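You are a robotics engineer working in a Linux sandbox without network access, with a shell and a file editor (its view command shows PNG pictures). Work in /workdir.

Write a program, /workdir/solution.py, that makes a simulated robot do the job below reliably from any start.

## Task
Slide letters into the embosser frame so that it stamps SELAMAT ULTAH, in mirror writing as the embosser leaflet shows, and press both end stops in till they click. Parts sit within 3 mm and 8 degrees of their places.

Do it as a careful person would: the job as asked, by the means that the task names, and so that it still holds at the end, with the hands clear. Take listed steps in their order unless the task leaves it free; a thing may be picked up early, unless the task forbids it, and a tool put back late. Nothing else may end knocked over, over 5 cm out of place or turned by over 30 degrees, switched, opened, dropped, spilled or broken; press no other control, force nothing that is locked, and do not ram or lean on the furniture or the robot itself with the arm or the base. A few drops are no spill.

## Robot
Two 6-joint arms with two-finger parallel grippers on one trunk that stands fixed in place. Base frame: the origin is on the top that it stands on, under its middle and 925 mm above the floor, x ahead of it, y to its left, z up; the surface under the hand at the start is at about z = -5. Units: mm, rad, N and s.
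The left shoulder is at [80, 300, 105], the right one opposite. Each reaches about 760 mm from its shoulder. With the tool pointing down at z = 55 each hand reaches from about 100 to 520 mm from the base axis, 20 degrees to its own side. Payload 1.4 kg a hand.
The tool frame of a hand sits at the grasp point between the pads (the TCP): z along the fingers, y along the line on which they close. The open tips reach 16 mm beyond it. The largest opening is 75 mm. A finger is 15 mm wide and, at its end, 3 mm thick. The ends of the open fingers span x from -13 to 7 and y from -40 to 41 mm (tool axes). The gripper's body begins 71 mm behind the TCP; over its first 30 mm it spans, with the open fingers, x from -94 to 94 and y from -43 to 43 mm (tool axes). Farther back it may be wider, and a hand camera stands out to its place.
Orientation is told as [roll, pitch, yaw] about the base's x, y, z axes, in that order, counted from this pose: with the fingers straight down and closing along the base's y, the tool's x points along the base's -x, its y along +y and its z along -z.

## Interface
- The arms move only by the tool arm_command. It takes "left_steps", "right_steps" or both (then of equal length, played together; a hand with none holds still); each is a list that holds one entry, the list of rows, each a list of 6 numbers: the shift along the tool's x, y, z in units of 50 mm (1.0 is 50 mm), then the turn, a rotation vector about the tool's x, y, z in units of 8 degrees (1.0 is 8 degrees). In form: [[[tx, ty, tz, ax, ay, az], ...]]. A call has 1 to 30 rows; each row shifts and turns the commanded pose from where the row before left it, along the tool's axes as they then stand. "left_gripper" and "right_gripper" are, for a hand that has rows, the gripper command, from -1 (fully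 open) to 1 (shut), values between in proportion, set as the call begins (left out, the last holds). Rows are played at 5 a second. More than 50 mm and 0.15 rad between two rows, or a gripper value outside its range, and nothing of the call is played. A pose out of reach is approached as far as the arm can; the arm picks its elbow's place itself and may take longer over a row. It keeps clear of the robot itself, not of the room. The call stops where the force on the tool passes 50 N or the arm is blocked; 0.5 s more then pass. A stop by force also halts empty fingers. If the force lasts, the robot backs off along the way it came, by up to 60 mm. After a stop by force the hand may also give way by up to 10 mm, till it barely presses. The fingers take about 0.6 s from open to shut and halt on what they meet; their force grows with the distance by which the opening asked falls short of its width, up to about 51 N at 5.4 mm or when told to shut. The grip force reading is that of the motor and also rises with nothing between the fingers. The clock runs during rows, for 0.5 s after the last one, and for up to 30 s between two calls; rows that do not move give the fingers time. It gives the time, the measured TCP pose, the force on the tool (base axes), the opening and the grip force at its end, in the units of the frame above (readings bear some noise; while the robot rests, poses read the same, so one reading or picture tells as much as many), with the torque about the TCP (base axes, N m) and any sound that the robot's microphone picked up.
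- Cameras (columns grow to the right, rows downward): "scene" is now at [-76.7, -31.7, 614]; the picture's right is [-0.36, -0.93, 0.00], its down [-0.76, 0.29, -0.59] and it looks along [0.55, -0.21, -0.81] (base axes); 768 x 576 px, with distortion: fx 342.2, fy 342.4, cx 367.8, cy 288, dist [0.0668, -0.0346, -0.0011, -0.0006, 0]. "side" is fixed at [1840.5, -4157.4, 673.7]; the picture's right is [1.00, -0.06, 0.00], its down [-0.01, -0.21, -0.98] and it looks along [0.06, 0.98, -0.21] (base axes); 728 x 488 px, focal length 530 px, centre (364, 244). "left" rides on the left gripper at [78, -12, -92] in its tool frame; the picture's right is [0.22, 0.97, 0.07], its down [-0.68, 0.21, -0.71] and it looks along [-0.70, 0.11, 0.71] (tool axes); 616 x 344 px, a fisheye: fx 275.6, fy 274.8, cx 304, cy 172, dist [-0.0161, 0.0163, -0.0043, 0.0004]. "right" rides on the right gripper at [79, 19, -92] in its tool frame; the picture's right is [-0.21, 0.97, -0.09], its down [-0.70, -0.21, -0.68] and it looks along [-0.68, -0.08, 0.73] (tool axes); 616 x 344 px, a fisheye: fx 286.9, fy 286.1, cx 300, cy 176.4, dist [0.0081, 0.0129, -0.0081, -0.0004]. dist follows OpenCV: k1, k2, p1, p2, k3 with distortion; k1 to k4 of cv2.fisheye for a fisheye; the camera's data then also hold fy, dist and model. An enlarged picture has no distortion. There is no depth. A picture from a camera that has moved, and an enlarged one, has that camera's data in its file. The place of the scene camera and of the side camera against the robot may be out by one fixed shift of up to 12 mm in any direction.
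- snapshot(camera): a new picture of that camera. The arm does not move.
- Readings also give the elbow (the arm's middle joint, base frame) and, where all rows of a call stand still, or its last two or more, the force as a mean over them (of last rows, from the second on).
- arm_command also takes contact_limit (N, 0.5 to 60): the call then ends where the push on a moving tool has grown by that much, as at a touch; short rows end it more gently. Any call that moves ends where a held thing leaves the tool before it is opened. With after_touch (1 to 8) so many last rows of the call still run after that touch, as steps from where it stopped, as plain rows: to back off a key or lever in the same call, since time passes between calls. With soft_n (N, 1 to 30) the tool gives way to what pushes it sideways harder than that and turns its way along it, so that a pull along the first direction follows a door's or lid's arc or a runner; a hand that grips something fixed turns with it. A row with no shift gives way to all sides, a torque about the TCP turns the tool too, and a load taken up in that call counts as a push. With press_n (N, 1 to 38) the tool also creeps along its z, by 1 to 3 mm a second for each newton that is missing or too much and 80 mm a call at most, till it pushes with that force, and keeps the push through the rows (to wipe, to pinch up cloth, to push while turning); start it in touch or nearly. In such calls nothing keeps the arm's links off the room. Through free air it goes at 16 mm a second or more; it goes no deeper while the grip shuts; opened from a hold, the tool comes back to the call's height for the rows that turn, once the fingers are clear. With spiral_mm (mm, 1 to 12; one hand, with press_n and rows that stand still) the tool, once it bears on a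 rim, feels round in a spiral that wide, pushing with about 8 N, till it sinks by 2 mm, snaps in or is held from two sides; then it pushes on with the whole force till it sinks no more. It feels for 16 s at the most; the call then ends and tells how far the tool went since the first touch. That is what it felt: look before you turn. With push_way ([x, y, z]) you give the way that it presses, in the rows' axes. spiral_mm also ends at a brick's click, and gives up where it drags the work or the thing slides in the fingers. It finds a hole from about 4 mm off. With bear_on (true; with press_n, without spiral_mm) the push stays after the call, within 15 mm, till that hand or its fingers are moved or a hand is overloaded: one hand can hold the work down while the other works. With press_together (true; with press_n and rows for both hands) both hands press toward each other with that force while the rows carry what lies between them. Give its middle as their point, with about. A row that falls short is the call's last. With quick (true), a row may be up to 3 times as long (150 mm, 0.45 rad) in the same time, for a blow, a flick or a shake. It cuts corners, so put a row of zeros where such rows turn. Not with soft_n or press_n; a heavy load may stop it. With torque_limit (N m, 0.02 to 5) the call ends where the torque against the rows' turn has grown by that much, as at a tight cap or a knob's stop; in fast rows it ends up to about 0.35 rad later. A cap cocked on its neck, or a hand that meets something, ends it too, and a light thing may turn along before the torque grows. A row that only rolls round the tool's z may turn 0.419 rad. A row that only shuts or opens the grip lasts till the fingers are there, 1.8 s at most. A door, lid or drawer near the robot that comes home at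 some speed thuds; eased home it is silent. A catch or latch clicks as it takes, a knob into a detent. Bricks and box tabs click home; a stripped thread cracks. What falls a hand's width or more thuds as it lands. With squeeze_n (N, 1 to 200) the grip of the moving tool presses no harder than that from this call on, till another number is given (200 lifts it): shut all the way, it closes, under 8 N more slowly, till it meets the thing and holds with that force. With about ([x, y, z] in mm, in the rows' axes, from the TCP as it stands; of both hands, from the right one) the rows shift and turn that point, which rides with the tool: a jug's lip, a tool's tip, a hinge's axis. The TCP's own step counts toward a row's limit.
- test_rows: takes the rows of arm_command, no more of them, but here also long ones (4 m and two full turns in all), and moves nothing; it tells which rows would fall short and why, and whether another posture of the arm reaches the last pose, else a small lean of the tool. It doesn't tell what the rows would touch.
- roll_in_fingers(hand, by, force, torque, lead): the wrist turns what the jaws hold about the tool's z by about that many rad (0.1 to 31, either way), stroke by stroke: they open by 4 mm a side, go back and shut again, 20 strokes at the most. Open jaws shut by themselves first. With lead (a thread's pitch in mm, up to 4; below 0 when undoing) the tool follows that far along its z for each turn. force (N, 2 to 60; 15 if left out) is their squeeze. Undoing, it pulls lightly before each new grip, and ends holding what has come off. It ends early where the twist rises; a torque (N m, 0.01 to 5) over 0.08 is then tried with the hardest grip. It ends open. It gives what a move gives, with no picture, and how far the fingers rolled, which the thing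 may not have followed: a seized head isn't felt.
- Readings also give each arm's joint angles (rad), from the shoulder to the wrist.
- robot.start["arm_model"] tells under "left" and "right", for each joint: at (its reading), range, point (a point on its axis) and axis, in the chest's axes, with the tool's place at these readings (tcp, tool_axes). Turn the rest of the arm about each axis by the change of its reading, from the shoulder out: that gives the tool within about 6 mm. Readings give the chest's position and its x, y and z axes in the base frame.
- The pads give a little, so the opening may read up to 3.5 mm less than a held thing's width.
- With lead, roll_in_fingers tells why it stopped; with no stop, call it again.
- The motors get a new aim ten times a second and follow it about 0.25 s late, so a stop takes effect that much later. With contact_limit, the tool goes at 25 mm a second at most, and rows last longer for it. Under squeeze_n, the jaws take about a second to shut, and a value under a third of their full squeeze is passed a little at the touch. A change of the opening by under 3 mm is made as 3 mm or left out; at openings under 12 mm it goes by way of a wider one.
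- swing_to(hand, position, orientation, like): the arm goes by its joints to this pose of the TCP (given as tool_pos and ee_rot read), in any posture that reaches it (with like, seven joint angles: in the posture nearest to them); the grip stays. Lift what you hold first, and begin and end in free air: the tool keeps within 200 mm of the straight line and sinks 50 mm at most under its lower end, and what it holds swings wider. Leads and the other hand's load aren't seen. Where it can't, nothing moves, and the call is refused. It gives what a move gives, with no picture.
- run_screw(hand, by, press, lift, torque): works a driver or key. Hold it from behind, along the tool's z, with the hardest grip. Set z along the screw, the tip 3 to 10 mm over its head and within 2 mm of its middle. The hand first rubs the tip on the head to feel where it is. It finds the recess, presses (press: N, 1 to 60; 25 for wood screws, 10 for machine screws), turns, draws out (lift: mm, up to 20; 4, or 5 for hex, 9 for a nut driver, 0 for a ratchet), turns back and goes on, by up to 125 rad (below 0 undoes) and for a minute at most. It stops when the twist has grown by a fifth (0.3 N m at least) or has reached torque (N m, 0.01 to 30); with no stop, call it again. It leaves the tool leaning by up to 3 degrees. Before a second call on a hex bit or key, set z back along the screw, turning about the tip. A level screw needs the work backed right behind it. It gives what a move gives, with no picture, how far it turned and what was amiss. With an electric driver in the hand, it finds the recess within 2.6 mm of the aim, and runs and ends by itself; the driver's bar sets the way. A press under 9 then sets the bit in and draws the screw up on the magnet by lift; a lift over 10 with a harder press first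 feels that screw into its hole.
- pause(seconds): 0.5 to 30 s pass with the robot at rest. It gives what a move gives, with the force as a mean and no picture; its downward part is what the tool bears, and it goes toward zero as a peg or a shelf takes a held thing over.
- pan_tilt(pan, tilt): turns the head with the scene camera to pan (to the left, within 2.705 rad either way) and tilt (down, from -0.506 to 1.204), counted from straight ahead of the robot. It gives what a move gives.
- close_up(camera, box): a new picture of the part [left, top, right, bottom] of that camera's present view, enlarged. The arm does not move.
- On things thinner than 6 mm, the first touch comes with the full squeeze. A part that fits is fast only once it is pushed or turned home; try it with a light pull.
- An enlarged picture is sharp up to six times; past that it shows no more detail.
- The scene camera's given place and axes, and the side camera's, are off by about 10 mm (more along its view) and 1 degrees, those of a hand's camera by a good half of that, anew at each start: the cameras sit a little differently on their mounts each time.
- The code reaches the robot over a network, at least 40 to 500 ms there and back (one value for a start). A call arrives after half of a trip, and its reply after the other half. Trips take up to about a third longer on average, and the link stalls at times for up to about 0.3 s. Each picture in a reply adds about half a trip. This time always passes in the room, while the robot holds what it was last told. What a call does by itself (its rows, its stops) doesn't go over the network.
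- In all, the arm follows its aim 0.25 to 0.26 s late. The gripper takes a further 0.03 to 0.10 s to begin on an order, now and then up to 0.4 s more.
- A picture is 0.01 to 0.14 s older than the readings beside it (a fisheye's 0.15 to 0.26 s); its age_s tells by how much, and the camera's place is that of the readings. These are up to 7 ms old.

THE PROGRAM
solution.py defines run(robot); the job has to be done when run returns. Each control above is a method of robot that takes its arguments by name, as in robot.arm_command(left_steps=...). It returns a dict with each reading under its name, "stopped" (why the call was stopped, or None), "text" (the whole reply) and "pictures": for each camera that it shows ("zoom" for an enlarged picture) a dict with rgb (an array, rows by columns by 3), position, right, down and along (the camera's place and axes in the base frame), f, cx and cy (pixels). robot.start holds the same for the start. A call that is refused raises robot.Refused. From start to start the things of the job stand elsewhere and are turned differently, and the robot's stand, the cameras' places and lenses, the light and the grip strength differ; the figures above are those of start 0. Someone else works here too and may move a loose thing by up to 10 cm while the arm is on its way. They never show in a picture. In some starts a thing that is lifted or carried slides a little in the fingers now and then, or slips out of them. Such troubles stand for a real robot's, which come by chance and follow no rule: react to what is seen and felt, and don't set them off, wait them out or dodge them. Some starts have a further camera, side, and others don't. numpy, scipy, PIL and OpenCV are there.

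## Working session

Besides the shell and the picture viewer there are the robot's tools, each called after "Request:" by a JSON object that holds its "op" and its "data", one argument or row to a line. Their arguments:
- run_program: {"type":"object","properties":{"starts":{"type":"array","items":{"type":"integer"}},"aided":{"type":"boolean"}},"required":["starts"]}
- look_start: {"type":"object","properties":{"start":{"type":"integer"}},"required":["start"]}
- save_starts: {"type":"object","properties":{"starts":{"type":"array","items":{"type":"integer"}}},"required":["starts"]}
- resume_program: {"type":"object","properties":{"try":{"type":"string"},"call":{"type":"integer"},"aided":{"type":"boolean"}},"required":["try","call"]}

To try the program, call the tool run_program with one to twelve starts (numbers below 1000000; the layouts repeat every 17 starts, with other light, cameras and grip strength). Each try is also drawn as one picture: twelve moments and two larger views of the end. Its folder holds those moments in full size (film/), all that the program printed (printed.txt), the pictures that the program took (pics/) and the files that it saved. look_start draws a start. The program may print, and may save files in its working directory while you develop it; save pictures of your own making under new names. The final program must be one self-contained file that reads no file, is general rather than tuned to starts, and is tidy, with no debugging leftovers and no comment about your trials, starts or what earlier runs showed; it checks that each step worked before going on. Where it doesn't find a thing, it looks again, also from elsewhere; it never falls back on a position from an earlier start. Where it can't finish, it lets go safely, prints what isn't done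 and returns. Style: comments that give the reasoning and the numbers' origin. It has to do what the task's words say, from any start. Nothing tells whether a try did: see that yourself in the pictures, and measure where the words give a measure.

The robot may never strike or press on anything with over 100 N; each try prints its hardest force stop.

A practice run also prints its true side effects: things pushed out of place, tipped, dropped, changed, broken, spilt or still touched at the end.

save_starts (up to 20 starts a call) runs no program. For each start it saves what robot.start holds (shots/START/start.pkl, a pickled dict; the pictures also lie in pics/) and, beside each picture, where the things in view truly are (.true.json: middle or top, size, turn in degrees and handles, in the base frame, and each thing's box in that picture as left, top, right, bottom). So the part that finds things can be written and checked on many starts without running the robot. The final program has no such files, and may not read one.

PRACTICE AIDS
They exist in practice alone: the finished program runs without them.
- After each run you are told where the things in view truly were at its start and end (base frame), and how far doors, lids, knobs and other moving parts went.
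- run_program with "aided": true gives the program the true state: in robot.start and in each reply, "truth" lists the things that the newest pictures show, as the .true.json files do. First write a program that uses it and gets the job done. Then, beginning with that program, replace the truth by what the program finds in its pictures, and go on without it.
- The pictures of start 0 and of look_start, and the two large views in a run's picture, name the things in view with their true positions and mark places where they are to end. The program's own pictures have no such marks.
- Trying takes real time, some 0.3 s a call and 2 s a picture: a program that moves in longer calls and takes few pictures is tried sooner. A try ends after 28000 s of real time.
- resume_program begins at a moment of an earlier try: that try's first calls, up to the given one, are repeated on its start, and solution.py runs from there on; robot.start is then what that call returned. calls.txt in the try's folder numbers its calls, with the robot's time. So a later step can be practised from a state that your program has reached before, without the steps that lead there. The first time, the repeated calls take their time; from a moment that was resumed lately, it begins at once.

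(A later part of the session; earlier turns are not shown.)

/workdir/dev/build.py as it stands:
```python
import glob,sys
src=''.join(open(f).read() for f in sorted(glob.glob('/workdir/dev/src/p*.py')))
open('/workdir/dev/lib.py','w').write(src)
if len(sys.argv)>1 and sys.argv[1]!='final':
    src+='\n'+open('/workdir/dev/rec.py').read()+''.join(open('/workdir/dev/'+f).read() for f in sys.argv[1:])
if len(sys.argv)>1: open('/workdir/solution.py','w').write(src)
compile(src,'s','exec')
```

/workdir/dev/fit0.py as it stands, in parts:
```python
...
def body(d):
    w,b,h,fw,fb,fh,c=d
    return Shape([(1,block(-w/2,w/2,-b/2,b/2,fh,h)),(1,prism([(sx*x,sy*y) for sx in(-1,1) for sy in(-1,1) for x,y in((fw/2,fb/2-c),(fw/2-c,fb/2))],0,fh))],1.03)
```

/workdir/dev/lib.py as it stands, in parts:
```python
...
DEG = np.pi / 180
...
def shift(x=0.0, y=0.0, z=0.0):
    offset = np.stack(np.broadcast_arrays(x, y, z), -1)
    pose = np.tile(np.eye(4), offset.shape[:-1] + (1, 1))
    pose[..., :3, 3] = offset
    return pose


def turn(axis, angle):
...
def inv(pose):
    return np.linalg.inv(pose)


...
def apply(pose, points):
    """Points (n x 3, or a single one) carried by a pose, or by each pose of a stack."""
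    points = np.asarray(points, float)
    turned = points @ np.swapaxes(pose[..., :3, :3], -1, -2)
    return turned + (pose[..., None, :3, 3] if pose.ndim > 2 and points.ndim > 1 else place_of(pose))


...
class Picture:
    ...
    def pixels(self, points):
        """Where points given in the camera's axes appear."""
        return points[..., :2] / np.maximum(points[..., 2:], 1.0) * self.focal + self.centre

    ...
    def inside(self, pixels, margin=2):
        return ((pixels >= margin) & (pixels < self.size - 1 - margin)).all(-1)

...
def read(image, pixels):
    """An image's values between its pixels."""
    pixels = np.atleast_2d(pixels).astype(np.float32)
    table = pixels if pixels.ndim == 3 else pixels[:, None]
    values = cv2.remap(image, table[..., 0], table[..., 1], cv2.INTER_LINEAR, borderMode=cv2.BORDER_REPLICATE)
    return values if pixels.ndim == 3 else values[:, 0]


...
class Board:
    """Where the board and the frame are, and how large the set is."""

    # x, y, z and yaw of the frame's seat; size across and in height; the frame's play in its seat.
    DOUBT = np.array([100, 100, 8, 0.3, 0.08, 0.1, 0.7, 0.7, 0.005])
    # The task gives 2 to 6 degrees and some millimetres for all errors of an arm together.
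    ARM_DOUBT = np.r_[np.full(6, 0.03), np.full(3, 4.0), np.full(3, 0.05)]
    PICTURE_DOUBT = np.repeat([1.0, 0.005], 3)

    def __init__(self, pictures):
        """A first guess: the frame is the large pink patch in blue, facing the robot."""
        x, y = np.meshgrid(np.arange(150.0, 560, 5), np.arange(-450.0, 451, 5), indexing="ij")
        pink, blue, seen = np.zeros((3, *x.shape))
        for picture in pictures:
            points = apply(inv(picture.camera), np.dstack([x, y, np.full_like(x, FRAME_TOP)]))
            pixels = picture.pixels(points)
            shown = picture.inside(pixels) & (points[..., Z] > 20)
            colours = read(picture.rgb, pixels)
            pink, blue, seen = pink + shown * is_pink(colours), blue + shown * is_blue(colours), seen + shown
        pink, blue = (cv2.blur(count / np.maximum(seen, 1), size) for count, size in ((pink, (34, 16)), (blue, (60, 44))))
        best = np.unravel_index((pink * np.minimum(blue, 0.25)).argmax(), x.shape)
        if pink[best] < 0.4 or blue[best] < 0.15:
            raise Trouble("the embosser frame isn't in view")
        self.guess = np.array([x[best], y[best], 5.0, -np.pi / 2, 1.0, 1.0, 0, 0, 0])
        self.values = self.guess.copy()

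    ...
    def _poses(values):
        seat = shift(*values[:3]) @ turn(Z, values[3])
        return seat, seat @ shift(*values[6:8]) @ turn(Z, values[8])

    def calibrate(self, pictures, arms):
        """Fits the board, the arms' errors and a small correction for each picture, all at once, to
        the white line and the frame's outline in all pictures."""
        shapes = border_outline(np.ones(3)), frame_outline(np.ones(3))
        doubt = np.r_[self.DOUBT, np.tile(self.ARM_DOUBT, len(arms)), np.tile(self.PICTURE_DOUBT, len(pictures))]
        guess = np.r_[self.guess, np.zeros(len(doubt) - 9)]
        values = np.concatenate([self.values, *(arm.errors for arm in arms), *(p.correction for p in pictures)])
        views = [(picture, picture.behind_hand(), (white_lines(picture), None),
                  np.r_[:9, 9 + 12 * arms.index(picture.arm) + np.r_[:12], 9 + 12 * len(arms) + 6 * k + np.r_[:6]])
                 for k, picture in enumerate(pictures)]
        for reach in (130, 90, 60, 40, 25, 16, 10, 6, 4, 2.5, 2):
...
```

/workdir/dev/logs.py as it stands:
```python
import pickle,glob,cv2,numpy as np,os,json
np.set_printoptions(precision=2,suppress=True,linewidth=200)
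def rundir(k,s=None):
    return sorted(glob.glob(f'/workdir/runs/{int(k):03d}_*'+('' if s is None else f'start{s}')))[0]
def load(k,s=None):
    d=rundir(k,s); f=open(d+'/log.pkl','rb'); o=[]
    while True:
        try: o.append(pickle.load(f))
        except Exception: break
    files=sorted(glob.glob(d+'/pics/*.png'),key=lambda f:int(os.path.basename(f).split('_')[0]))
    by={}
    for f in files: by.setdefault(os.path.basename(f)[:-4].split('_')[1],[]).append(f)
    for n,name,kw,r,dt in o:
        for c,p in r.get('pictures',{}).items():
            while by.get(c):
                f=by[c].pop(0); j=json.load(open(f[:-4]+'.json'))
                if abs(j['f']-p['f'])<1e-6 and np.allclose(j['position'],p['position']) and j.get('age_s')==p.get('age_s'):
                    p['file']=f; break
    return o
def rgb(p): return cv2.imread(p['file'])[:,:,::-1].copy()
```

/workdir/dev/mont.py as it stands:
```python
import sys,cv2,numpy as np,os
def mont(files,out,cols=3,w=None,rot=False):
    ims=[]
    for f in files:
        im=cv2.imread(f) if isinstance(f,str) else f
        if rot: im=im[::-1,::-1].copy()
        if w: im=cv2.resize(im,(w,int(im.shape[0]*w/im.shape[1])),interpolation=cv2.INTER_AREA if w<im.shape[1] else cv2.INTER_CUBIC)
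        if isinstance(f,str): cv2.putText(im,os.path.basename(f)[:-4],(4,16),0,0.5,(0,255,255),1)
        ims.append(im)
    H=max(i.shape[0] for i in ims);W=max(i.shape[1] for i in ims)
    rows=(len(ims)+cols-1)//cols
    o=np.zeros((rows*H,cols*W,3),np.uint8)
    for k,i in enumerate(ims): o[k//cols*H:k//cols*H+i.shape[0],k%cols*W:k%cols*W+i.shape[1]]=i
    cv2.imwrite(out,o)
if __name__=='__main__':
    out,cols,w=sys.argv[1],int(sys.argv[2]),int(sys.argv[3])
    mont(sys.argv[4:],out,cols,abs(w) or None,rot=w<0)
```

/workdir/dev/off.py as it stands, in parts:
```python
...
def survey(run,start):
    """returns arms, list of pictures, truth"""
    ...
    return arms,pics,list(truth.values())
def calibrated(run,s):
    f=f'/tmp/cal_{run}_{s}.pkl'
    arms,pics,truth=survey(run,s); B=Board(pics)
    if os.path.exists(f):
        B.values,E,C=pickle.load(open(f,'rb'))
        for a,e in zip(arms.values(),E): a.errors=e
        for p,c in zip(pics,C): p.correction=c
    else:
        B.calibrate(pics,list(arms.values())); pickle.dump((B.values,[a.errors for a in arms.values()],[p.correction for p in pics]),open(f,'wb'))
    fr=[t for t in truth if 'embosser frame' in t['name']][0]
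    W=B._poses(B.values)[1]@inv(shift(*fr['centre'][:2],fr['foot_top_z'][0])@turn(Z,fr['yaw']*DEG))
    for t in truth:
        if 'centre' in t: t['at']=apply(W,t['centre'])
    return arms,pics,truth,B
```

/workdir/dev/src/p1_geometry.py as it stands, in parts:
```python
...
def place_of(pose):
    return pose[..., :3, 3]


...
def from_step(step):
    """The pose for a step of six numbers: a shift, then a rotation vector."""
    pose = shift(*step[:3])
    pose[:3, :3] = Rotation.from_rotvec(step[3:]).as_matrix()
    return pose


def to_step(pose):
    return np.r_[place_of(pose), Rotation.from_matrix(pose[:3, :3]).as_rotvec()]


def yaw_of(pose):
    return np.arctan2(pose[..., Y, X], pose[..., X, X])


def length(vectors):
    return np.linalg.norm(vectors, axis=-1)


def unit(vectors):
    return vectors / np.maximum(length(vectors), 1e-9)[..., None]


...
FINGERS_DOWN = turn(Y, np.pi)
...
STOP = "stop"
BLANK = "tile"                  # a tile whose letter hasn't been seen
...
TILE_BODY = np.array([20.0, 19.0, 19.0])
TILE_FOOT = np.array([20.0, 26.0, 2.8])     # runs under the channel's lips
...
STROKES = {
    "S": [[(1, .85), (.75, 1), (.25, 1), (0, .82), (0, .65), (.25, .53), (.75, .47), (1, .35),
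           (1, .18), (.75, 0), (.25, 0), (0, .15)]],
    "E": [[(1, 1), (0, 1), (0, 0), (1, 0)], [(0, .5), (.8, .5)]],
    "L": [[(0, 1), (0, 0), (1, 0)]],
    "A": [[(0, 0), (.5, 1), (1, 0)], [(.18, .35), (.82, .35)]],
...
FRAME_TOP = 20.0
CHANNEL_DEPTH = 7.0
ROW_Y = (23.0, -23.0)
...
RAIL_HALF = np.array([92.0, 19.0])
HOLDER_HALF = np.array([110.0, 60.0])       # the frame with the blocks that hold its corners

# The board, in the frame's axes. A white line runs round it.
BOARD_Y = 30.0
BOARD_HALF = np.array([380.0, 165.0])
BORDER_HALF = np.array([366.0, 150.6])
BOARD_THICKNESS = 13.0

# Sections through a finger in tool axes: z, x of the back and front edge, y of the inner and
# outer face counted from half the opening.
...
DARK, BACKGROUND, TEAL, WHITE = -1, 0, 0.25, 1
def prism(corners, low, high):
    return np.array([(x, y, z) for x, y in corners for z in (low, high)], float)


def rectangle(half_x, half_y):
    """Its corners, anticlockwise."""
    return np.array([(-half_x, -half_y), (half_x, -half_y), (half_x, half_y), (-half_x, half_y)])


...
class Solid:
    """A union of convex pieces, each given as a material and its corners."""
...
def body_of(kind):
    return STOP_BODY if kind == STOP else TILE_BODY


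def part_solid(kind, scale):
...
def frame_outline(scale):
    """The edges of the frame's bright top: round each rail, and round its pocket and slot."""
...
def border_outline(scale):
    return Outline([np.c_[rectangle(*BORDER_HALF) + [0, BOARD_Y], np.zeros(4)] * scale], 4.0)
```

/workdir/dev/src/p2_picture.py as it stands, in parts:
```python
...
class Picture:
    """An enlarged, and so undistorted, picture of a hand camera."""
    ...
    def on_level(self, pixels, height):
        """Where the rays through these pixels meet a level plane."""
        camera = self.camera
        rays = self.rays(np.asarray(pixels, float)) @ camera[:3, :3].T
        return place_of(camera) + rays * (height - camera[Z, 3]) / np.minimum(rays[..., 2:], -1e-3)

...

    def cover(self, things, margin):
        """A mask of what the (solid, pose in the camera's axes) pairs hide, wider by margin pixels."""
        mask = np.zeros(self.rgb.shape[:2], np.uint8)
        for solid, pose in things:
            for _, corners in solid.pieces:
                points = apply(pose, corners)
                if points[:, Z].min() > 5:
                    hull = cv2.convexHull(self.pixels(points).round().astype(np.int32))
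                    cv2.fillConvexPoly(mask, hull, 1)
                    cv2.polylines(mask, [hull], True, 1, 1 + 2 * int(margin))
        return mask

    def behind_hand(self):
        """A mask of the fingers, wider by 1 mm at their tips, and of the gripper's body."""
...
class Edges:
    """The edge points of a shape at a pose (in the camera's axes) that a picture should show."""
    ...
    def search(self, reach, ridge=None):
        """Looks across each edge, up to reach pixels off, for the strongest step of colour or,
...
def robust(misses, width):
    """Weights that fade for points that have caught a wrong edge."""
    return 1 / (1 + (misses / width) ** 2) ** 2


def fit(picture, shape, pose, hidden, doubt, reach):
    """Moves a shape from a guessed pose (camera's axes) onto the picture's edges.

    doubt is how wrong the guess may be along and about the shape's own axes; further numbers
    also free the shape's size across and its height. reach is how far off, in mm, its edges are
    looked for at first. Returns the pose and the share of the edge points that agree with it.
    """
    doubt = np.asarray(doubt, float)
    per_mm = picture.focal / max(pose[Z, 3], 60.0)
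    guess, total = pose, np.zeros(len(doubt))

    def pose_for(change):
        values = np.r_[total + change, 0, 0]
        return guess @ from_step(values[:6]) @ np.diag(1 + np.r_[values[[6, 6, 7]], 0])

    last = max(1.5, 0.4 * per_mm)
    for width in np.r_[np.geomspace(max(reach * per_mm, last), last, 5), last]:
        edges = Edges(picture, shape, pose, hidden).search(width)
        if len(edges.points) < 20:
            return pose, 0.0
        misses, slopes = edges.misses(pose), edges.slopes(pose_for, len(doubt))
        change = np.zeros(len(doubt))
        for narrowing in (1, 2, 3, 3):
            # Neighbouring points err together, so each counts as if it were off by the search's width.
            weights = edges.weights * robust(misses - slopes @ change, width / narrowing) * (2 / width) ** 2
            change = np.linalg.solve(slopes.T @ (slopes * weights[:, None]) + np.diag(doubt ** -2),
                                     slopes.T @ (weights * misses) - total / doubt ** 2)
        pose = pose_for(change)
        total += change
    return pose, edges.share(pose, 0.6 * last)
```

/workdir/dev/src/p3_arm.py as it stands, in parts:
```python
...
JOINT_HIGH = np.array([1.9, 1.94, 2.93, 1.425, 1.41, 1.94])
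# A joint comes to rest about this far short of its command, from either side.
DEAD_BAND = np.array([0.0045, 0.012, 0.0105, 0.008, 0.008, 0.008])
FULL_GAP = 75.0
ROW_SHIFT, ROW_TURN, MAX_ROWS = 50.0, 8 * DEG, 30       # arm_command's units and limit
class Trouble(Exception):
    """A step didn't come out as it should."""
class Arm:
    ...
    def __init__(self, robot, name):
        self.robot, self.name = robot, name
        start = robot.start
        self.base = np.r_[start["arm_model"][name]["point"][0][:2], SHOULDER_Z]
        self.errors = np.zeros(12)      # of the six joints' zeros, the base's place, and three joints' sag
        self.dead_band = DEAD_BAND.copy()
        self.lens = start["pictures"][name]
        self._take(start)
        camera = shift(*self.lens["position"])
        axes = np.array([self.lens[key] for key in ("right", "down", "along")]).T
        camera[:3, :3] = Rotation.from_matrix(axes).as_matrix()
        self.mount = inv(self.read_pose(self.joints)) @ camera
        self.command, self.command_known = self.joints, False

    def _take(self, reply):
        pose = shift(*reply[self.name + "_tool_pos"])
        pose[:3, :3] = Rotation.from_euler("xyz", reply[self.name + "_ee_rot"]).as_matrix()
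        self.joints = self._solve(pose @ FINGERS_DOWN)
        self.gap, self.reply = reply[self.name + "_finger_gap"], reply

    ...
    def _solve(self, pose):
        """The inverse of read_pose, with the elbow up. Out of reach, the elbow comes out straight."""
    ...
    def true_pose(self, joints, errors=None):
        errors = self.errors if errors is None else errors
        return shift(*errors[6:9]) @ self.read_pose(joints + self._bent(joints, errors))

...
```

View /workdir/view/a.png

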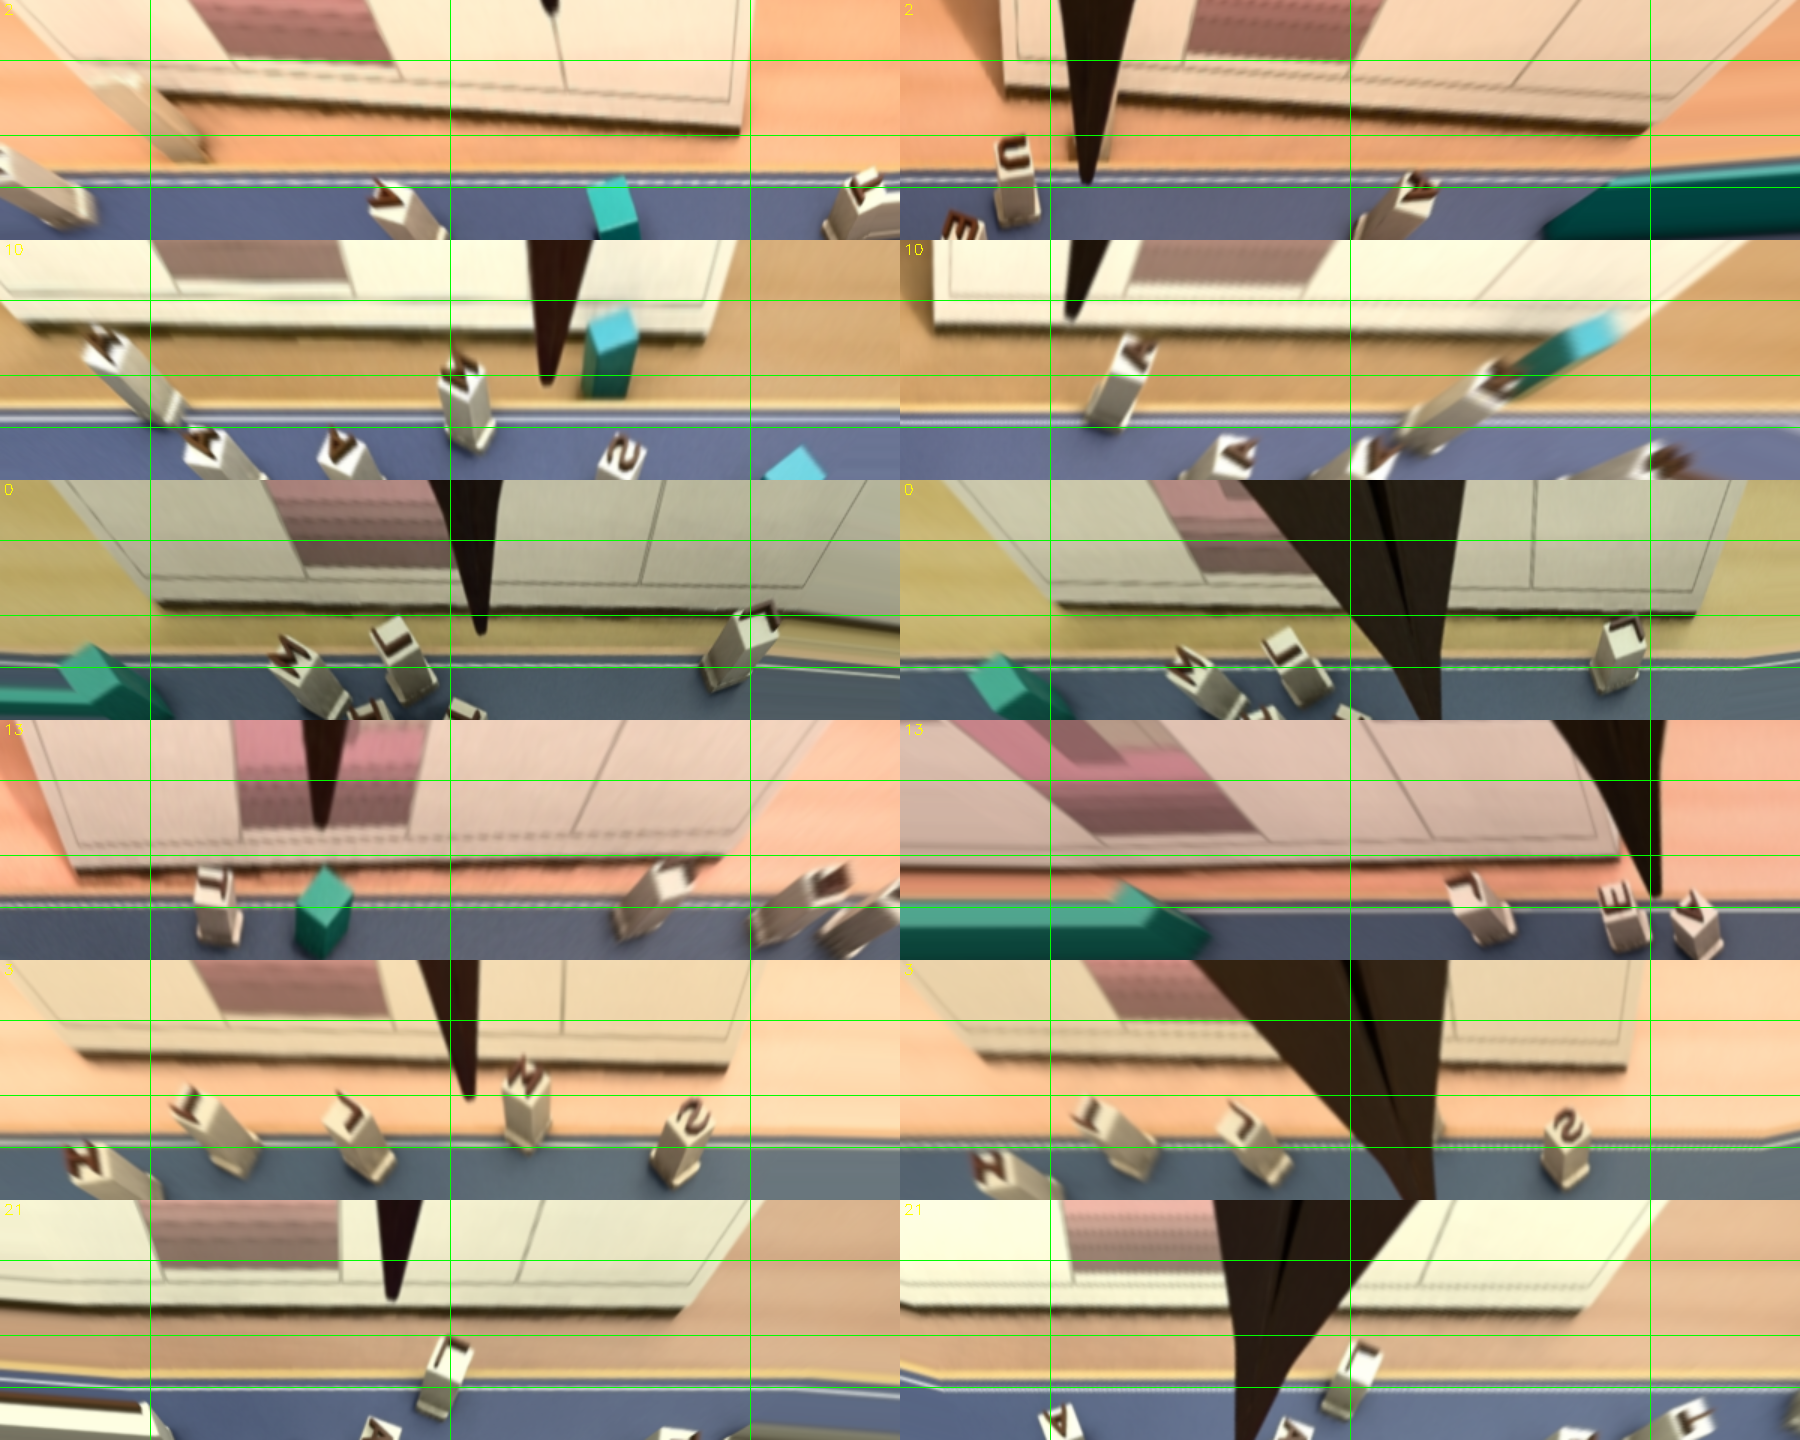

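```bash
cd /workdir/dev; cat > t.py <<'EOF'
from off import *
from mont import mont
ims=[]
for s,y0,sl in (2,210,-.056),(10,225,-.018),(0,202,-.017),(13,188,.022),(3,218,-.017),(21,214,-.01):
    arms,pics,truth,B=calibrated(6,s); S=B._poses(B.values)[0]; sc=B.values[4]
    x,h=np.meshgrid(np.arange(-300.,300,1),np.arange(330.,0,-1)); R=[]
    for lean in range(10,50):
        L=S@shift(0,(y0+30)*sc,-13*B.values[5])@turn(Z,sl)@turn(X,-lean*DEG); I=[];M=np.abs(x+30)<170
        for k in 11,24:
            p=pics[k]; u=p.pixels(apply(inv(p.camera)@L,np.dstack([x,0*x,h]))); I.append(read(p.rgb,u)); M&=p.inside(u)&(I[-1].max(-1)>60)
        R.append((np.corrcoef(*[cv2.blur(i[...,1],(5,5))[M] for i in I])[0,1],lean,I))
    r,lean,I=max(R,key=lambda r:r[0]); print(s,round(r,2),lean,B.values[4:6],np.tan(lean*DEG)*B.values[5]/sc)
    ims.append(np.mean(I,0).astype(np.uint8)[:,:,::-1].copy())
mont(ims,'../view/a.png',3,400)
EOF
python3 t.py
```

```text
2 0.95 27 [0.95 0.89] 0.4763722472273466
10 0.9 25 [0.98 0.99] 0.4728730484213252
0 0.95 26 [1.07 1.03] 0.47071486684592745
13 0.96 32 [0.92 0.75] 0.5099973346908964
3 0.91 28 [1.01 0.97] 0.5101415702611751
21 0.96 30 [1.01 0.87] 0.4964597435873452
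```

```bash
cd /workdir/dev; python3 - <<'EOF'
import re
def sub(f,a,b,n=1):
    s=open(f).read(); assert s.count(a)>=1,(f,a); open(f,'w').write(s.replace(a,b) if n==0 else s.replace(a,b,n))
f='src/p1_geometry.py'
sub(f,'''HOLDER_HALF = np.array([110.0, 60.0])       # the frame with the blocks that hold its corners
''','''FRAME_HALF = np.array([96.0, 46.0])
HOLDER_HALF = np.array([111.0, 61.0])       # round the blocks that hold the frame's corners
HOLDER_TOP = 8.0
''')
sub(f,'''BOARD_THICKNESS = 13.0
''','''BOARD_THICKNESS = 13.0
LEAFLET_LEAN = 0.47             # it stands behind the board and recedes by this much for each mm of height
''')
f='src/p2_picture.py'
sub(f,'''def fit(picture, shape, pose, hidden, doubt, reach):''','''def fit(picture, shape, pose, hidden, doubt, reach, axes=None):''')
sub(f,'''    doubt is how wrong the guess may be along and about the shape's own axes; further numbers
    also free the shape's size across and its height. reach is how far off, in mm, its edges are
    looked for at first. Returns the pose and the share of the edge points that agree with it.
''','''    doubt is how wrong the guess may be along and about the given axes, or else the shape's own.
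    reach is how far off, in mm, its edges are looked for at first. Returns the pose and the share
    of the edge points that agree with it.
''')
sub(f,'''    guess, total = pose, np.zeros(len(doubt))

    def pose_for(change):
        values = np.r_[total + change, 0, 0]
        return guess @ from_step(values[:6]) @ np.diag(1 + np.r_[values[[6, 6, 7]], 0])
''','''    axes = pose if axes is None else axes
    guess, total = inv(axes) @ pose, np.zeros(6)

    def pose_for(change):
        return axes @ from_step(total + change) @ guess
''')
sub(f,'edges.slopes(pose_for, len(doubt))','edges.slopes(pose_for, 6)')
sub(f,'change = np.zeros(len(doubt))','change = np.zeros(6)')
sub(f,'''    def cover(self, things, margin):''','''    def colours(self, points, hidden):
        """The colours at a table of points (base axes), and whether the picture shows each."""
        points = apply(inv(self.camera), points)
        pixels = self.pixels(points)
        return read(self.rgb, pixels), self.inside(pixels) & (points[..., Z] > 20) & (read(hidden, pixels) == 0)

    def cover(self, things, margin):''')
f='src/p3_arm.py'
sub(f,'''# A joint comes to rest about this far short of its command, from either side.
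DEAD_BAND = np.array([0.0045, 0.012, 0.0105, 0.008, 0.008, 0.008])
''','''# A link comes to rest about this far short of its command, from either side. Part of that is
# play in the gears, which the motors' readings don't show. Both are measured with a hand camera.
DEAD_BAND = np.array([0.0075, 0.011, 0.008, 0.007, 0.009, 0.009])
PLAY = np.array([0.003, 0.0013, 0.0008, 0.0013, 0.0015, 0.0013])
''')
sub(f,'''        self.dead_band = DEAD_BAND.copy()
        self.lens = start["pictures"][name]
        self._take(start)
''','''        self.dead_band, self.bias = DEAD_BAND.copy(), np.zeros(6)
        self.lens, self.board_colour = start["pictures"][name], None
        self.joints = self._reading(start)
        self._take(start)
''')
sub(f,'''    def _take(self, reply):
        pose = shift(*reply[self.name + "_tool_pos"])
        pose[:3, :3] = Rotation.from_euler("xyz", reply[self.name + "_ee_rot"]).as_matrix()
        self.joints = self._solve(pose @ FINGERS_DOWN)
''','''    def _reading(self, reply):
        pose = shift(*reply[self.name + "_tool_pos"])
        pose[:3, :3] = Rotation.from_euler("xyz", reply[self.name + "_ee_rot"]).as_matrix()
        return self._solve(pose @ FINGERS_DOWN)

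    def _take(self, reply):
        reading = self._reading(reply)
        self.joints = np.clip(self.joints, reading - PLAY, reading + PLAY)
''')
EOF
cat > ed.py <<'EOF'
def sub(f,a,b):
    f=f if '/' in f or f.endswith('.py') else __import__('glob').glob(f'/workdir/dev/src/{f}_*.py')[0]
    s=open(f).read(); assert s.count(a)==1,(f,s.count(a),a); open(f,'w').write(s.replace(a,b))
def between(f,a,b,new):
    """replaces from the start of a up to (not including) b; b None = to the end"""
    f=__import__('glob').glob(f'/workdir/dev/src/{f}_*.py')[0]
    s=open(f).read(); assert s.count(a)==1,(f,s.count(a),a); i=s.index(a); j=len(s) if b is None else s.index(b,i+1)
    open(f,'w').write(s[:i]+new+s[j:])
EOF
cat > src/p4_board.py <<'EOF'


# ---------------------------------------------------------------------------------------------
# The board and the frame, on which the arms are calibrated
# ---------------------------------------------------------------------------------------------

def tints(rgb, board_colour):
    """How much redder and bluer than the board colours are, as logarithms of their ratios to
    green. Shade, exposure and a camera's colour cast change these little."""
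    ratios = np.log((rgb + 4) / (board_colour + 4))
    return ratios[..., 0] - ratios[..., 1], ratios[..., 2] - ratios[..., 1]


def is_blue(rgb, board_colour):
    red, blue = tints(rgb, board_colour)
    return (red - blue < 0.25) & (red > -0.22)


def is_pink(rgb, board_colour):
    red, blue = tints(rgb, board_colour)
    return (red > 0.3) & (red + blue > 0.05)


def is_teal(rgb, board_colour):
    red, blue = tints(rgb, board_colour)
    return (red < -0.1) & (red + 0.5 * blue < -0.28)


def white_lines(picture):
    """How far thin bright lines on the board's blue stand out, at each pixel."""
    ground = cv2.morphologyEx(picture.rgb, cv2.MORPH_OPEN, np.ones((11, 11)))
    ridge = cv2.GaussianBlur((picture.rgb - ground)[..., 0], (0, 0), 1.0)
    return np.clip(ridge - 15, 0, None) * is_blue(ground, picture.arm.board_colour)


def level_table(x, y, z):
    """Points on a level grid, with a row for each x and a column for each y."""
    return np.dstack(np.broadcast_arrays(x[:, None], y[None], z))


class Board:
    """Where the board, the frame and the leaflet are, and how large the set is."""

    # x, y, z and yaw of the frame's seat; size across and in height; the frame's play in its seat.
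    DOUBT = np.array([100, 100, 8, 0.3, 0.08, 0.12, 0.7, 0.7, 0.005])
    # The task gives 2 to 6 degrees and some millimetres for all errors of an arm together.
    ARM_DOUBT = np.array([0.015, 0.03, 0.03, 0.05, 0.04, 0.05, 12, 8, 5, 0.05, 0.05, 0.05])
    PICTURE_DOUBT = np.repeat([1.0, 0.005], 3)

    def __init__(self, pictures, arms):
        for arm in arms:
            colours = np.vstack([picture.rgb[picture.behind_hand() == 0][::20]
                                 for picture in pictures if picture.arm is arm])
            bluish = colours[(colours[:, 2] > colours[:, 0]) & (colours[:, 2] > 30)]
            if len(bluish) < 0.05 * len(colours):
                raise Trouble("the board isn't in view")
            arm.board_colour = np.median(bluish, 0)
        values = self._calibrate(pictures, arms, self._guess_place(pictures))
        self.seat, self.frame = self._poses(values)
        self.scale = values[[4, 4, 5]]
        self.middle = self.seat @ shift(y=BOARD_Y * self.scale[Y])
        self.half = BOARD_HALF * self.scale[X]
        self.top = self.seat[Z, 3]
        self.table = self.top - BOARD_THICKNESS * self.scale[Z]
        self.leaflet = self._find_leaflet(pictures)
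        self.outline = frame_outline(self.scale)
        self.holder = Solid([(WHITE, prism(rectangle(*half), 0, top) * self.scale)
                             for half, top in ((FRAME_HALF, FRAME_TOP), (HOLDER_HALF, HOLDER_TOP))])
        self.solids = {kind: part_solid(kind, self.scale) for kind in (*STROKES, STOP, BLANK)}

    @staticmethod
    def _guess_place(pictures):
        """The frame is the large pink patch with blue all round it."""
        points = level_table(np.arange(100.0, 620, 5), np.arange(-500.0, 501, 5), FRAME_TOP)
        pink, blue, seen = np.zeros((3, *points.shape[:2]))
        for picture in pictures:
            colours, shown = picture.colours(points, picture.behind_hand())
            pink += shown * is_pink(colours, picture.arm.board_colour)
            blue += shown * is_blue(colours, picture.arm.board_colour)
            seen += shown
        pink, blue = (cv2.blur(count / np.maximum(seen, 1), cells)
                      for count, cells in ((pink, (34, 16)), (blue, (60, 44))))
        best = np.unravel_index((pink * blue).argmax(), pink.shape)
        if pink[best] < 0.3 or blue[best] < 0.3:
            raise Trouble("the embosser frame isn't in view")
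        return points[best][:2]

    @staticmethod
    def _poses(values):
        seat = shift(*values[:3]) @ turn(Z, values[3])
        return seat, seat @ shift(*values[6:8]) @ turn(Z, values[8])

    def _calibrate(self, pictures, arms, place):
        """Fits the board, the arms' errors and a small correction for each picture, all at once, to
        the white line and the frame's outline in all pictures. The frame faces the robot."""
        shapes = border_outline(np.ones(3)), frame_outline(np.ones(3))
        doubt = np.r_[self.DOUBT, np.tile(self.ARM_DOUBT, len(arms)), np.tile(self.PICTURE_DOUBT, len(pictures))]
        guess = np.r_[place, 5.0, -np.pi / 2, 1.0, 1.0, np.zeros(len(doubt) - 6)]
        values = guess.copy()
        views = [(picture, picture.behind_hand(), (white_lines(picture), None),
                  np.r_[:9, 9 + 12 * arms.index(picture.arm) + np.r_[:12], 9 + 12 * len(arms) + 6 * k + np.r_[:6]])
                 for k, picture in enumerate(pictures)]
        for reach in (130, 90, 60, 40, 25, 25, 16, 10, 6, 4, 2.5, 2):
            terms = []
            for picture, hidden, ridges, own in views:
                # The frame has many edges side by side, so it is left out until the line is close.
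                for which in range(2 if reach <= 25 else 1):
                    def pose_for(change):
                        now = values[own] + change
                        tool = picture.arm.true_pose(picture.joints, now[9:21]) @ from_step(now[21:])
                        return inv(tool @ picture.arm.mount) @ self._poses(now)[which] @ np.diag([*now[[4, 4, 5]], 1])

                    edges = Edges(picture, shapes[which], pose_for(0), hidden).search(reach, ridges[which])
                    if len(edges.points):
                        terms.append((own, edges.weights, edges.misses(pose_for(0)), edges.slopes(pose_for, len(own))))
            step = np.zeros(len(values))
            for narrowing in (1, 1.5, 2, 3):
                matrix, vector = np.diag(doubt ** -2), (guess - values) / doubt ** 2
                for own, found, misses, slopes in terms:
                    weights = found * robust(misses - slopes @ step[own], reach / narrowing) / reach ** 2
                    matrix[np.ix_(own, own)] += slopes.T @ (slopes * weights[:, None])
                    vector[own] += slopes.T @ (weights * misses)
                step = np.linalg.solve(matrix, vector)
            values += step
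        if not terms or np.concatenate([(found > 0.25) & (np.abs(off) < 1) for _, found, off, _ in terms]).mean() < 0.55:
            raise Trouble("the board and the frame don't fit the pictures")
        for picture, _, _, own in views:
            picture.arm.errors, picture.correction = values[own[9:21]], values[own[21:]]
        return values[:9]

    def _find_leaflet(self, pictures):
        """The pose of the leaflet's face. Its foot shows as a thin dark line behind the board."""
        edge = self.middle @ shift(0, self.half[Y], self.table - self.top)
        gaps, skews = np.arange(0.0, 110), np.arange(-6, 6.1, 0.5) * DEG
        points = level_table(np.arange(-150.0, 151, 6), gaps, 0.0)
        dark, seen = np.zeros((2, len(skews), len(gaps)))
        for picture in pictures:
            hidden = picture.behind_hand()
            for k, skew in enumerate(skews):
                colours, shown = picture.colours(apply(edge @ turn(Z, skew), points), hidden)
                line = cv2.morphologyEx(np.log(colours[..., 0] + 4), cv2.MORPH_BLACKHAT, np.ones((1, 15))) > 0.3
                dark[k] += (shown & line & ~is_blue(colours, picture.arm.board_colour)).sum(0)
                seen[k] += shown.sum(0)
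        share = dark / (seen + 10) * (gaps > 12)
        skew, gap = np.unravel_index(share.argmax(), share.shape)
        # Where no such line shows, it is safest to take the leaflet to be close behind the board.
        foot = turn(Z, skews[skew]) @ shift(y=gaps[gap] - 4) if share.max() > 0.2 else shift(y=12)
        return edge @ foot @ turn(X, -np.arctan(LEAFLET_LEAN * self.scale[Y] / self.scale[Z]))

    def beyond_edge(self, points):
        """How far outside the board points lie; below 0 they are over it."""
        return (np.abs(apply(inv(self.middle), points)[..., :2]) - self.half).max(-1)

    def floor(self, point):
        return self.top if self.beyond_edge(point) < 0 else self.table

    def in_channel(self, row, x):
        """The pose, in the frame's axes, of a part that stands in a channel at this nominal x."""
        return shift(*np.array([x, ROW_Y[row], FRAME_TOP - CHANNEL_DEPTH]) * self.scale)
EOF
cat > src/p5_parts.py <<'EOF'


# ---------------------------------------------------------------------------------------------
# Finding the loose parts
# ---------------------------------------------------------------------------------------------

class Part:
    def __init__(self, kind, pose, board):
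        self.kind, self.pose, self.solid = kind, pose, board.solids[kind]
        self.size = body_of(kind) * board.scale

    @property
    def middle(self):
        return apply(self.pose, [0, 0, self.size[Z] / 2])

    @property
    def upright(self):
        return self.pose[Z, Z] > 0.9


def resting_poses(kind, board):
    """The ways in which a part can lie on a level face, upright first, each with its middle over
    the origin, and with the yaw after which it looks the same again."""
    solid = board.solids[kind]
    if kind == STOP:
        turns = [(np.eye(4), np.pi), (turn(Y, np.pi / 2), np.pi), (turn(X, np.pi / 2), np.pi)]
    else:
        # On its front or back, a tile rests on the rim of its foot and the top edge of its body.
        rim, height = ((TILE_FOOT - TILE_BODY) * board.scale)[1:] * [0.5, -1]
        turns = [(np.eye(4), np.pi), (turn(Y, np.pi / 2), 2 * np.pi),
                 (turn(X, np.pi / 2 + np.arctan2(rim, height)), 2 * np.pi)]
    poses = []
    for turned, period in turns:
        pose = turned @ shift(z=-body_of(kind)[Z] * board.scale[Z] / 2)
        poses.append((shift(z=-apply(pose, solid.corners)[:, Z].min()) @ pose, period))
    return poses


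def spot_parts(picture, board, known):
    """The places at which a wide picture shows something of a part's size, other than the known
    (solid, pose) pairs."""
    camera, cell = picture.camera, 2.0
    things = [(solid, inv(camera) @ pose) for solid, pose in [(board.holder, board.seat), *known]]
    hidden = picture.behind_hand() | picture.cover(things, 4)
    reach = np.arange(-300, 301, cell)
    places = []
    for on_board, floor in ((True, board.top), (False, board.table)):
        points = level_table(camera[X, 3] + reach, camera[Y, 3] + reach, floor + TILE_BODY[Z] * board.scale[Z] / 2)
        colours, shown = picture.colours(points, hidden)
        rays = points - place_of(camera)
        ground = points + rays * (board.top - points[..., 2:]) / rays[..., 2:]
        beyond = board.beyond_edge(ground)
        if on_board:
            # The blue field ends 8 mm inside the board's edge.
            odd = ~is_blue(colours, picture.arm.board_colour) & (beyond < -11)
        else:
            # On the table a part is a small patch less warm in colour than what surrounds it.
            red, blue = tints(colours, picture.arm.board_colour)
            warmth = cv2.blur(np.where(shown, 2 * red - blue, -2).astype(np.float32), (2, 2))
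            disc = cv2.getStructuringElement(cv2.MORPH_ELLIPSE, (23, 23))
            odd = (cv2.morphologyEx(warmth, cv2.MORPH_BLACKHAT, disc) > 0.1) | is_teal(colours, picture.arm.board_colour)
            odd &= (beyond > 0) & (beyond < 130) & (apply(inv(board.leaflet), points)[..., Y] < -4)
        odd = cv2.morphologyEx((odd & shown).astype(np.float32), cv2.MORPH_OPEN, np.ones((3, 3)))
        # Flatter than 30 degrees, a view tells too little of where a thing is.
        density = cv2.GaussianBlur(odd, (0, 0), 8 / cell) * (unit(rays)[..., Z] < -0.5)
        while density.max() > 0.35:
            place = points[np.unravel_index(density.argmax(), density.shape)]
            density[length(points - place) < 26] = 0
            places.append(place)
    return places


def edge_maps(picture, shrink, hidden):
    """For each of twelve directions, how surely an edge runs across it near each pixel of the
    picture made smaller. What is hidden counts as half sure."""
    small = cv2.resize(np.sqrt(picture.rgb), None, fx=shrink, fy=shrink, interpolation=cv2.INTER_AREA)
    along_x, along_y = (cv2.Sobel(small, cv2.CV_32F, *order) / 8 for order in ((1, 0), (0, 1)))
    whole = np.sqrt((along_x ** 2 + along_y ** 2).sum(2)) + 1e-6
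    hidden = cv2.resize(hidden, small.shape[1::-1], interpolation=cv2.INTER_NEAREST)
    maps = []
    for angle in np.arange(12) * np.pi / 12:
        slope = length(along_x * np.cos(angle) + along_y * np.sin(angle))
        sure = slope ** 2 / (slope ** 2 + 0.2 ** 2) * (slope / whole) ** 10
        maps.append(cv2.GaussianBlur(np.where(hidden, 0.3, sure).astype(np.float32), (0, 0), 0.6))
    return maps


def likely_poses(picture, board, kind, place, hidden):
    """The few resting poses near a place whose edges match the picture best."""
    view = inv(picture.camera)
    # At 1.5 pixels a mm, steps of 10 degrees leave no edge more than two pixels off.
    shrink = min(1.0, 1.5 * apply(view, place)[Z] / picture.focal)
    maps = [np.pad(each, 30, constant_values=0.3) for each in edge_maps(picture, shrink, hidden)]
    floor, span = board.floor(place), np.arange(-22, 23)
    found = []
    for number, (rest, period) in enumerate(resting_poses(kind, board)):
        for yaw in np.arange(0, period - 0.01, 10 * DEG):
            edges = Edges(picture, board.solids[kind], view @ shift(*place[:2], floor) @ turn(Z, yaw) @ rest)
            ways = (np.arctan2(edges.normals[:, 1], edges.normals[:, 0]) / np.pi * 12).round().astype(int) % 12
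            corners = ((edges.pixels + 0.5) * shrink).astype(int) + 30 + span[0]
            score = sum((maps[way][v:v + len(span), u:u + len(span)] for way, (u, v) in zip(ways, corners)),
                        np.zeros((len(span), len(span)))) / (len(ways) + 10)
            v, u = np.unravel_index(score.argmax(), score.shape)
            moved = picture.on_level(picture.pixels(apply(view, place)) + span[[u, v]] / shrink, place[Z])
            found.append((score.max(), number, shift(*moved[:2], floor) @ turn(Z, yaw) @ rest))
    found.sort(key=lambda each: -each[0])
    upright = next(each for each in found if each[1] == 0)
    return [upright[2]] + [each[2] for each in found[:4] if each is not upright]


def fit_resting(picture, solid, pose, hidden, reach):
    """As fit, for a part that rests on something level, in base axes."""
    camera = picture.camera
    fitted, share = fit(picture, solid, inv(camera) @ pose, hidden, [reach, reach, 0.5, 0.005, 0.005, 0.15], reach,
                        inv(camera) @ shift(*place_of(pose)))
    return camera @ fitted, share


def read_letter(picture, board, pose, hidden, quarter_turns=range(4)):
    """Which letter an upright tile bears, the pose with that letter's way up, and how well it matches."""
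    view = inv(picture.camera)
    across = np.linspace(-9, 9, 37) * board.scale[X]
    face = picture.pixels(apply(view @ pose, level_table(across, across, TILE_BODY[Z] * board.scale[Z])))
    shown = picture.inside(face) & (read(hidden, face) == 0)
    # Green parts the brown strokes from the cream face even where gloss makes them pale.
    green = read(picture.rgb, face)[..., 1][shown]
    if shown.mean() < 0.6:
        return BLANK, pose, 0.0
    dark = -np.clip(green / (np.percentile(green, 85) + 1), 0.55, 0.95)
    found = []
    for letter, quarters in itertools.product(STROKES, quarter_turns):
        turned = pose @ turn(Z, quarters * np.pi / 2)
        strokes = read(picture.cover([(board.solids[letter], view @ turned)], 0, only=DARK), face)[shown]
        match = unit(strokes - strokes.mean()) @ unit(dark - dark.mean())
        found.append((letter, turned, match))
    return max(found, key=lambda each: each[2])


def identify(picture, board, place):
    """The part that a close-up shows near a place, or None."""
    hidden = picture.behind_hand()
    near = np.arange(-10.0, 11)
    colours, shown = picture.colours(level_table(near, near, 0.0) + place, hidden)
    kind = STOP if (is_teal(colours, picture.arm.board_colour) & shown).sum() > 0.3 * shown.sum() else BLANK
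    fits = [fit_resting(picture, board.solids[kind], pose, hidden, 1.5)
            for pose in likely_poses(picture, board, kind, place, hidden)]
    if kind == BLANK:
        letter, pose, match = read_letter(picture, board, fits[0][0], hidden)
        if match > 0.35:
            pose, share = fit_resting(picture, board.solids[letter], pose, hidden, 1.5)
            again, _, match = read_letter(picture, board, pose, hidden)
            if again == letter and match > 0.65 and share > 0.4:
                return Part(letter, pose, board)
    # The sides of a stop are nearly alike, and one that is still on the board has hardly tumbled.
    favour = 0.1 * (board.beyond_edge(place) < 0)
    pose, share = max(fits, key=lambda each: each[1] + favour * each[0][Z, Z])
    part = Part(kind, pose, board)
    return part if share > 0.55 and (kind == STOP or not part.upright) else None
EOF
python3 - <<'EOF'
from ed import *
sub('p2','''    def cover(self, things, margin):
        """A mask of what the (solid, pose in the camera's axes) pairs hide, wider by margin pixels."""''','''    def cover(self, things, margin, only=None):
        """A mask of what the (solid, pose in the camera's axes) pairs hide, wider by margin pixels;
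        if a material is given, only of their pieces of that."""''')
sub('p2','''            for _, corners in solid.pieces:
                points = apply(pose, corners)
                if points[:, Z].min() > 5:''','''            for material, corners in solid.pieces:
                points = apply(pose, corners)
                if points[:, Z].min() > 5 and only in (None, material):''')
EOF
python3 build.py
python3 - <<'EOF'
s=open('off.py').read(); s=s[:s.index('def calibrated')]+'''
def calibrated(run,s):
    arms,pics,truth=survey(run,s)
    for p in pics: p.joints=p.joints-PLAY*np.clip((p.cmd-p.joints)/0.003,-1,1)*(run<9)
    B=Board(pics,list(arms.values()))
    fr=[t for t in truth if 'embosser frame' in t['name']][0]
    W=B.frame@inv(shift(*fr['centre'][:2],fr['foot_top_z'][0])@turn(Z,fr['yaw']*DEG))
    for t in truth:
        if 'centre' in t: t['at']=apply(W,t['centre']); t['yw']=t['yaw']*DEG+yaw_of(W)
    return arms,pics,truth,B
def zoom(p,place,half=40):
    """a close-up made from a wide picture (same camera axes, shifted centre)"""
    c=apply(inv(p.camera),place); u=p.pixels(c); k=308/(half*p.focal/c[2]*length(c)/c[2])
    im=cv2.warpAffine(cv2.imread(p.file)[:,:,::-1],np.array([[k,0,308-k*u[0]],[0,k,308-k*u[1]]]),(616,616),flags=cv2.INTER_CUBIC,borderMode=cv2.BORDER_REPLICATE)
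    q=Picture(dict(rgb=im,f=p.focal*k,cx=(p.centre[0]-u[0])*k+308,cy=(p.centre[1]-u[1])*k+308),p.arm); q.joints,q.gap,q.correction=p.joints,p.gap,p.correction
    return q
def draw(p,things,im=None,col=(0,255,0),r=1):
    if im is None: im=np.ascontiguousarray(p.rgb[:,:,::-1].astype(np.uint8))
    for sh,pose in things:
        for u in Edges(p,sh,inv(p.camera)@pose).pixels: cv2.circle(im,tuple((u*16).astype(int)),int(16*r),col,-1,cv2.LINE_AA,shift=4)
    return im
def label(im,t,sc=1):
    im=im[::-1,::-1].copy(); cv2.putText(im,t,(5,int(28*sc)),0,sc,(0,0,0),4); cv2.putText(im,t,(5,int(28*sc)),0,sc,(0,255,255),2); return im
'''
open('off.py','w').write(s)
EOF
cat > t_spot.py <<'EOF'
import sys,time
from off import *
from mont import mont
for s in map(int,sys.argv[1:]):
    arms,pics,truth,B=calibrated(6,s); print(s,B.scale,to_step(B.seat)[[0,1,2]],to_step(inv(B.middle)@B.leaflet)[[1,5]]/[B.scale[0],1])
    T=[t for t in truth if 'tile' in t['name'] or 'end stop' in t['name']]; A=np.array([t['at'] for t in T])
    hit=np.zeros(len(T));can=hit.copy();false=[];err=[]
    for p in pics:
        P=spot_parts(p,B,[])
        vis=p.colours(A[None],cv2.dilate(p.behind_hand(),np.ones((9,9))))[1][0]&(unit(A-place_of(p.camera))[:,2]<-.55)
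        can+=vis
        if P:
            D=length(np.array(P)[:,None]-A); hit+=vis&(D.min(0)<14); err+=list(D.min(0)[D.min(0)<25]); false+=[(p,q) for q,d in zip(P,D.min(1)) if d>25]
    print(' '.join(f'{int(h)}/{int(c)}' for h,c in zip(hit,can)),'false',len(false),'err',np.percentile(err,[50,90,99]))
    if false: mont([label(draw(zoom(p,q),[]),str(q.round())) for p,q in false[:40]],f'../view/f{s}.png',10,180)
EOF
python3 t_spot.py 0 2 3 10 13 21
```

```text
0 [1.07 1.07 1.04] [ 281.77 -119.92    6.15] [199.42  -0.01]
12/12 7/7 3/3 8/10 7/7 8/8 6/6 10/10 2/2 7/7 12/12 12/12 10/10 12/12 4/4 13/13 false 120 err [ 3.6  11.38 20.5 ]
2 [0.95 0.95 0.88] [358.93 -17.94   3.4 ] [208.06  -0.07]
9/9 8/8 6/6 3/3 10/10 2/2 5/5 4/4 5/5 10/10 5/6 9/9 7/7 8/8 9/9 12/12 false 217 err [ 2.67  9.79 18.75]
3 [1.01 1.01 0.97] [ 326.84 -115.26    0.47] [217.3   -0.02]
4/4 7/8 6/6 11/11 0/5 12/12 3/4 1/1 8/8 5/7 7/7 9/9 10/10 10/10 3/3 13/13 false 191 err [ 4.12 12.72 18.14]
10 [0.98 0.98 0.99] [366.08 -93.54   1.03] [221.11  -0.02]
7/7 9/9 9/9 0/2 4/4 6/6 9/9 9/9 5/5 12/12 4/4 9/9 4/4 0/1 6/6 13/13 false 81 err [ 3.16 12.12 17.57]
13 [0.92 0.92 0.74] [349.4   68.18   3.83] [188.91   0.02]
10/10 6/6 3/3 8/8 9/9 10/10 3/3 10/10 13/13 3/3 8/8 4/4 10/10 5/5 8/8 13/13 false 285 err [ 3.29  9.39 18.09]
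21 [1.01 1.01 0.87] [296.85 110.14   5.44] [211.54  -0.01]
8/8 3/3 6/6 9/9 4/4 3/3 11/11 7/7 12/12 9/9 8/8 6/6 11/11 7/7 2/2 13/13 false 94 err [ 2.69 11.4  15.57]
```

```bash
cd /workdir/dev; python3 mont.py ../view/a.png 1 1500 ../view/f13.png ../view/f0.png
```

```text
(no output)
```

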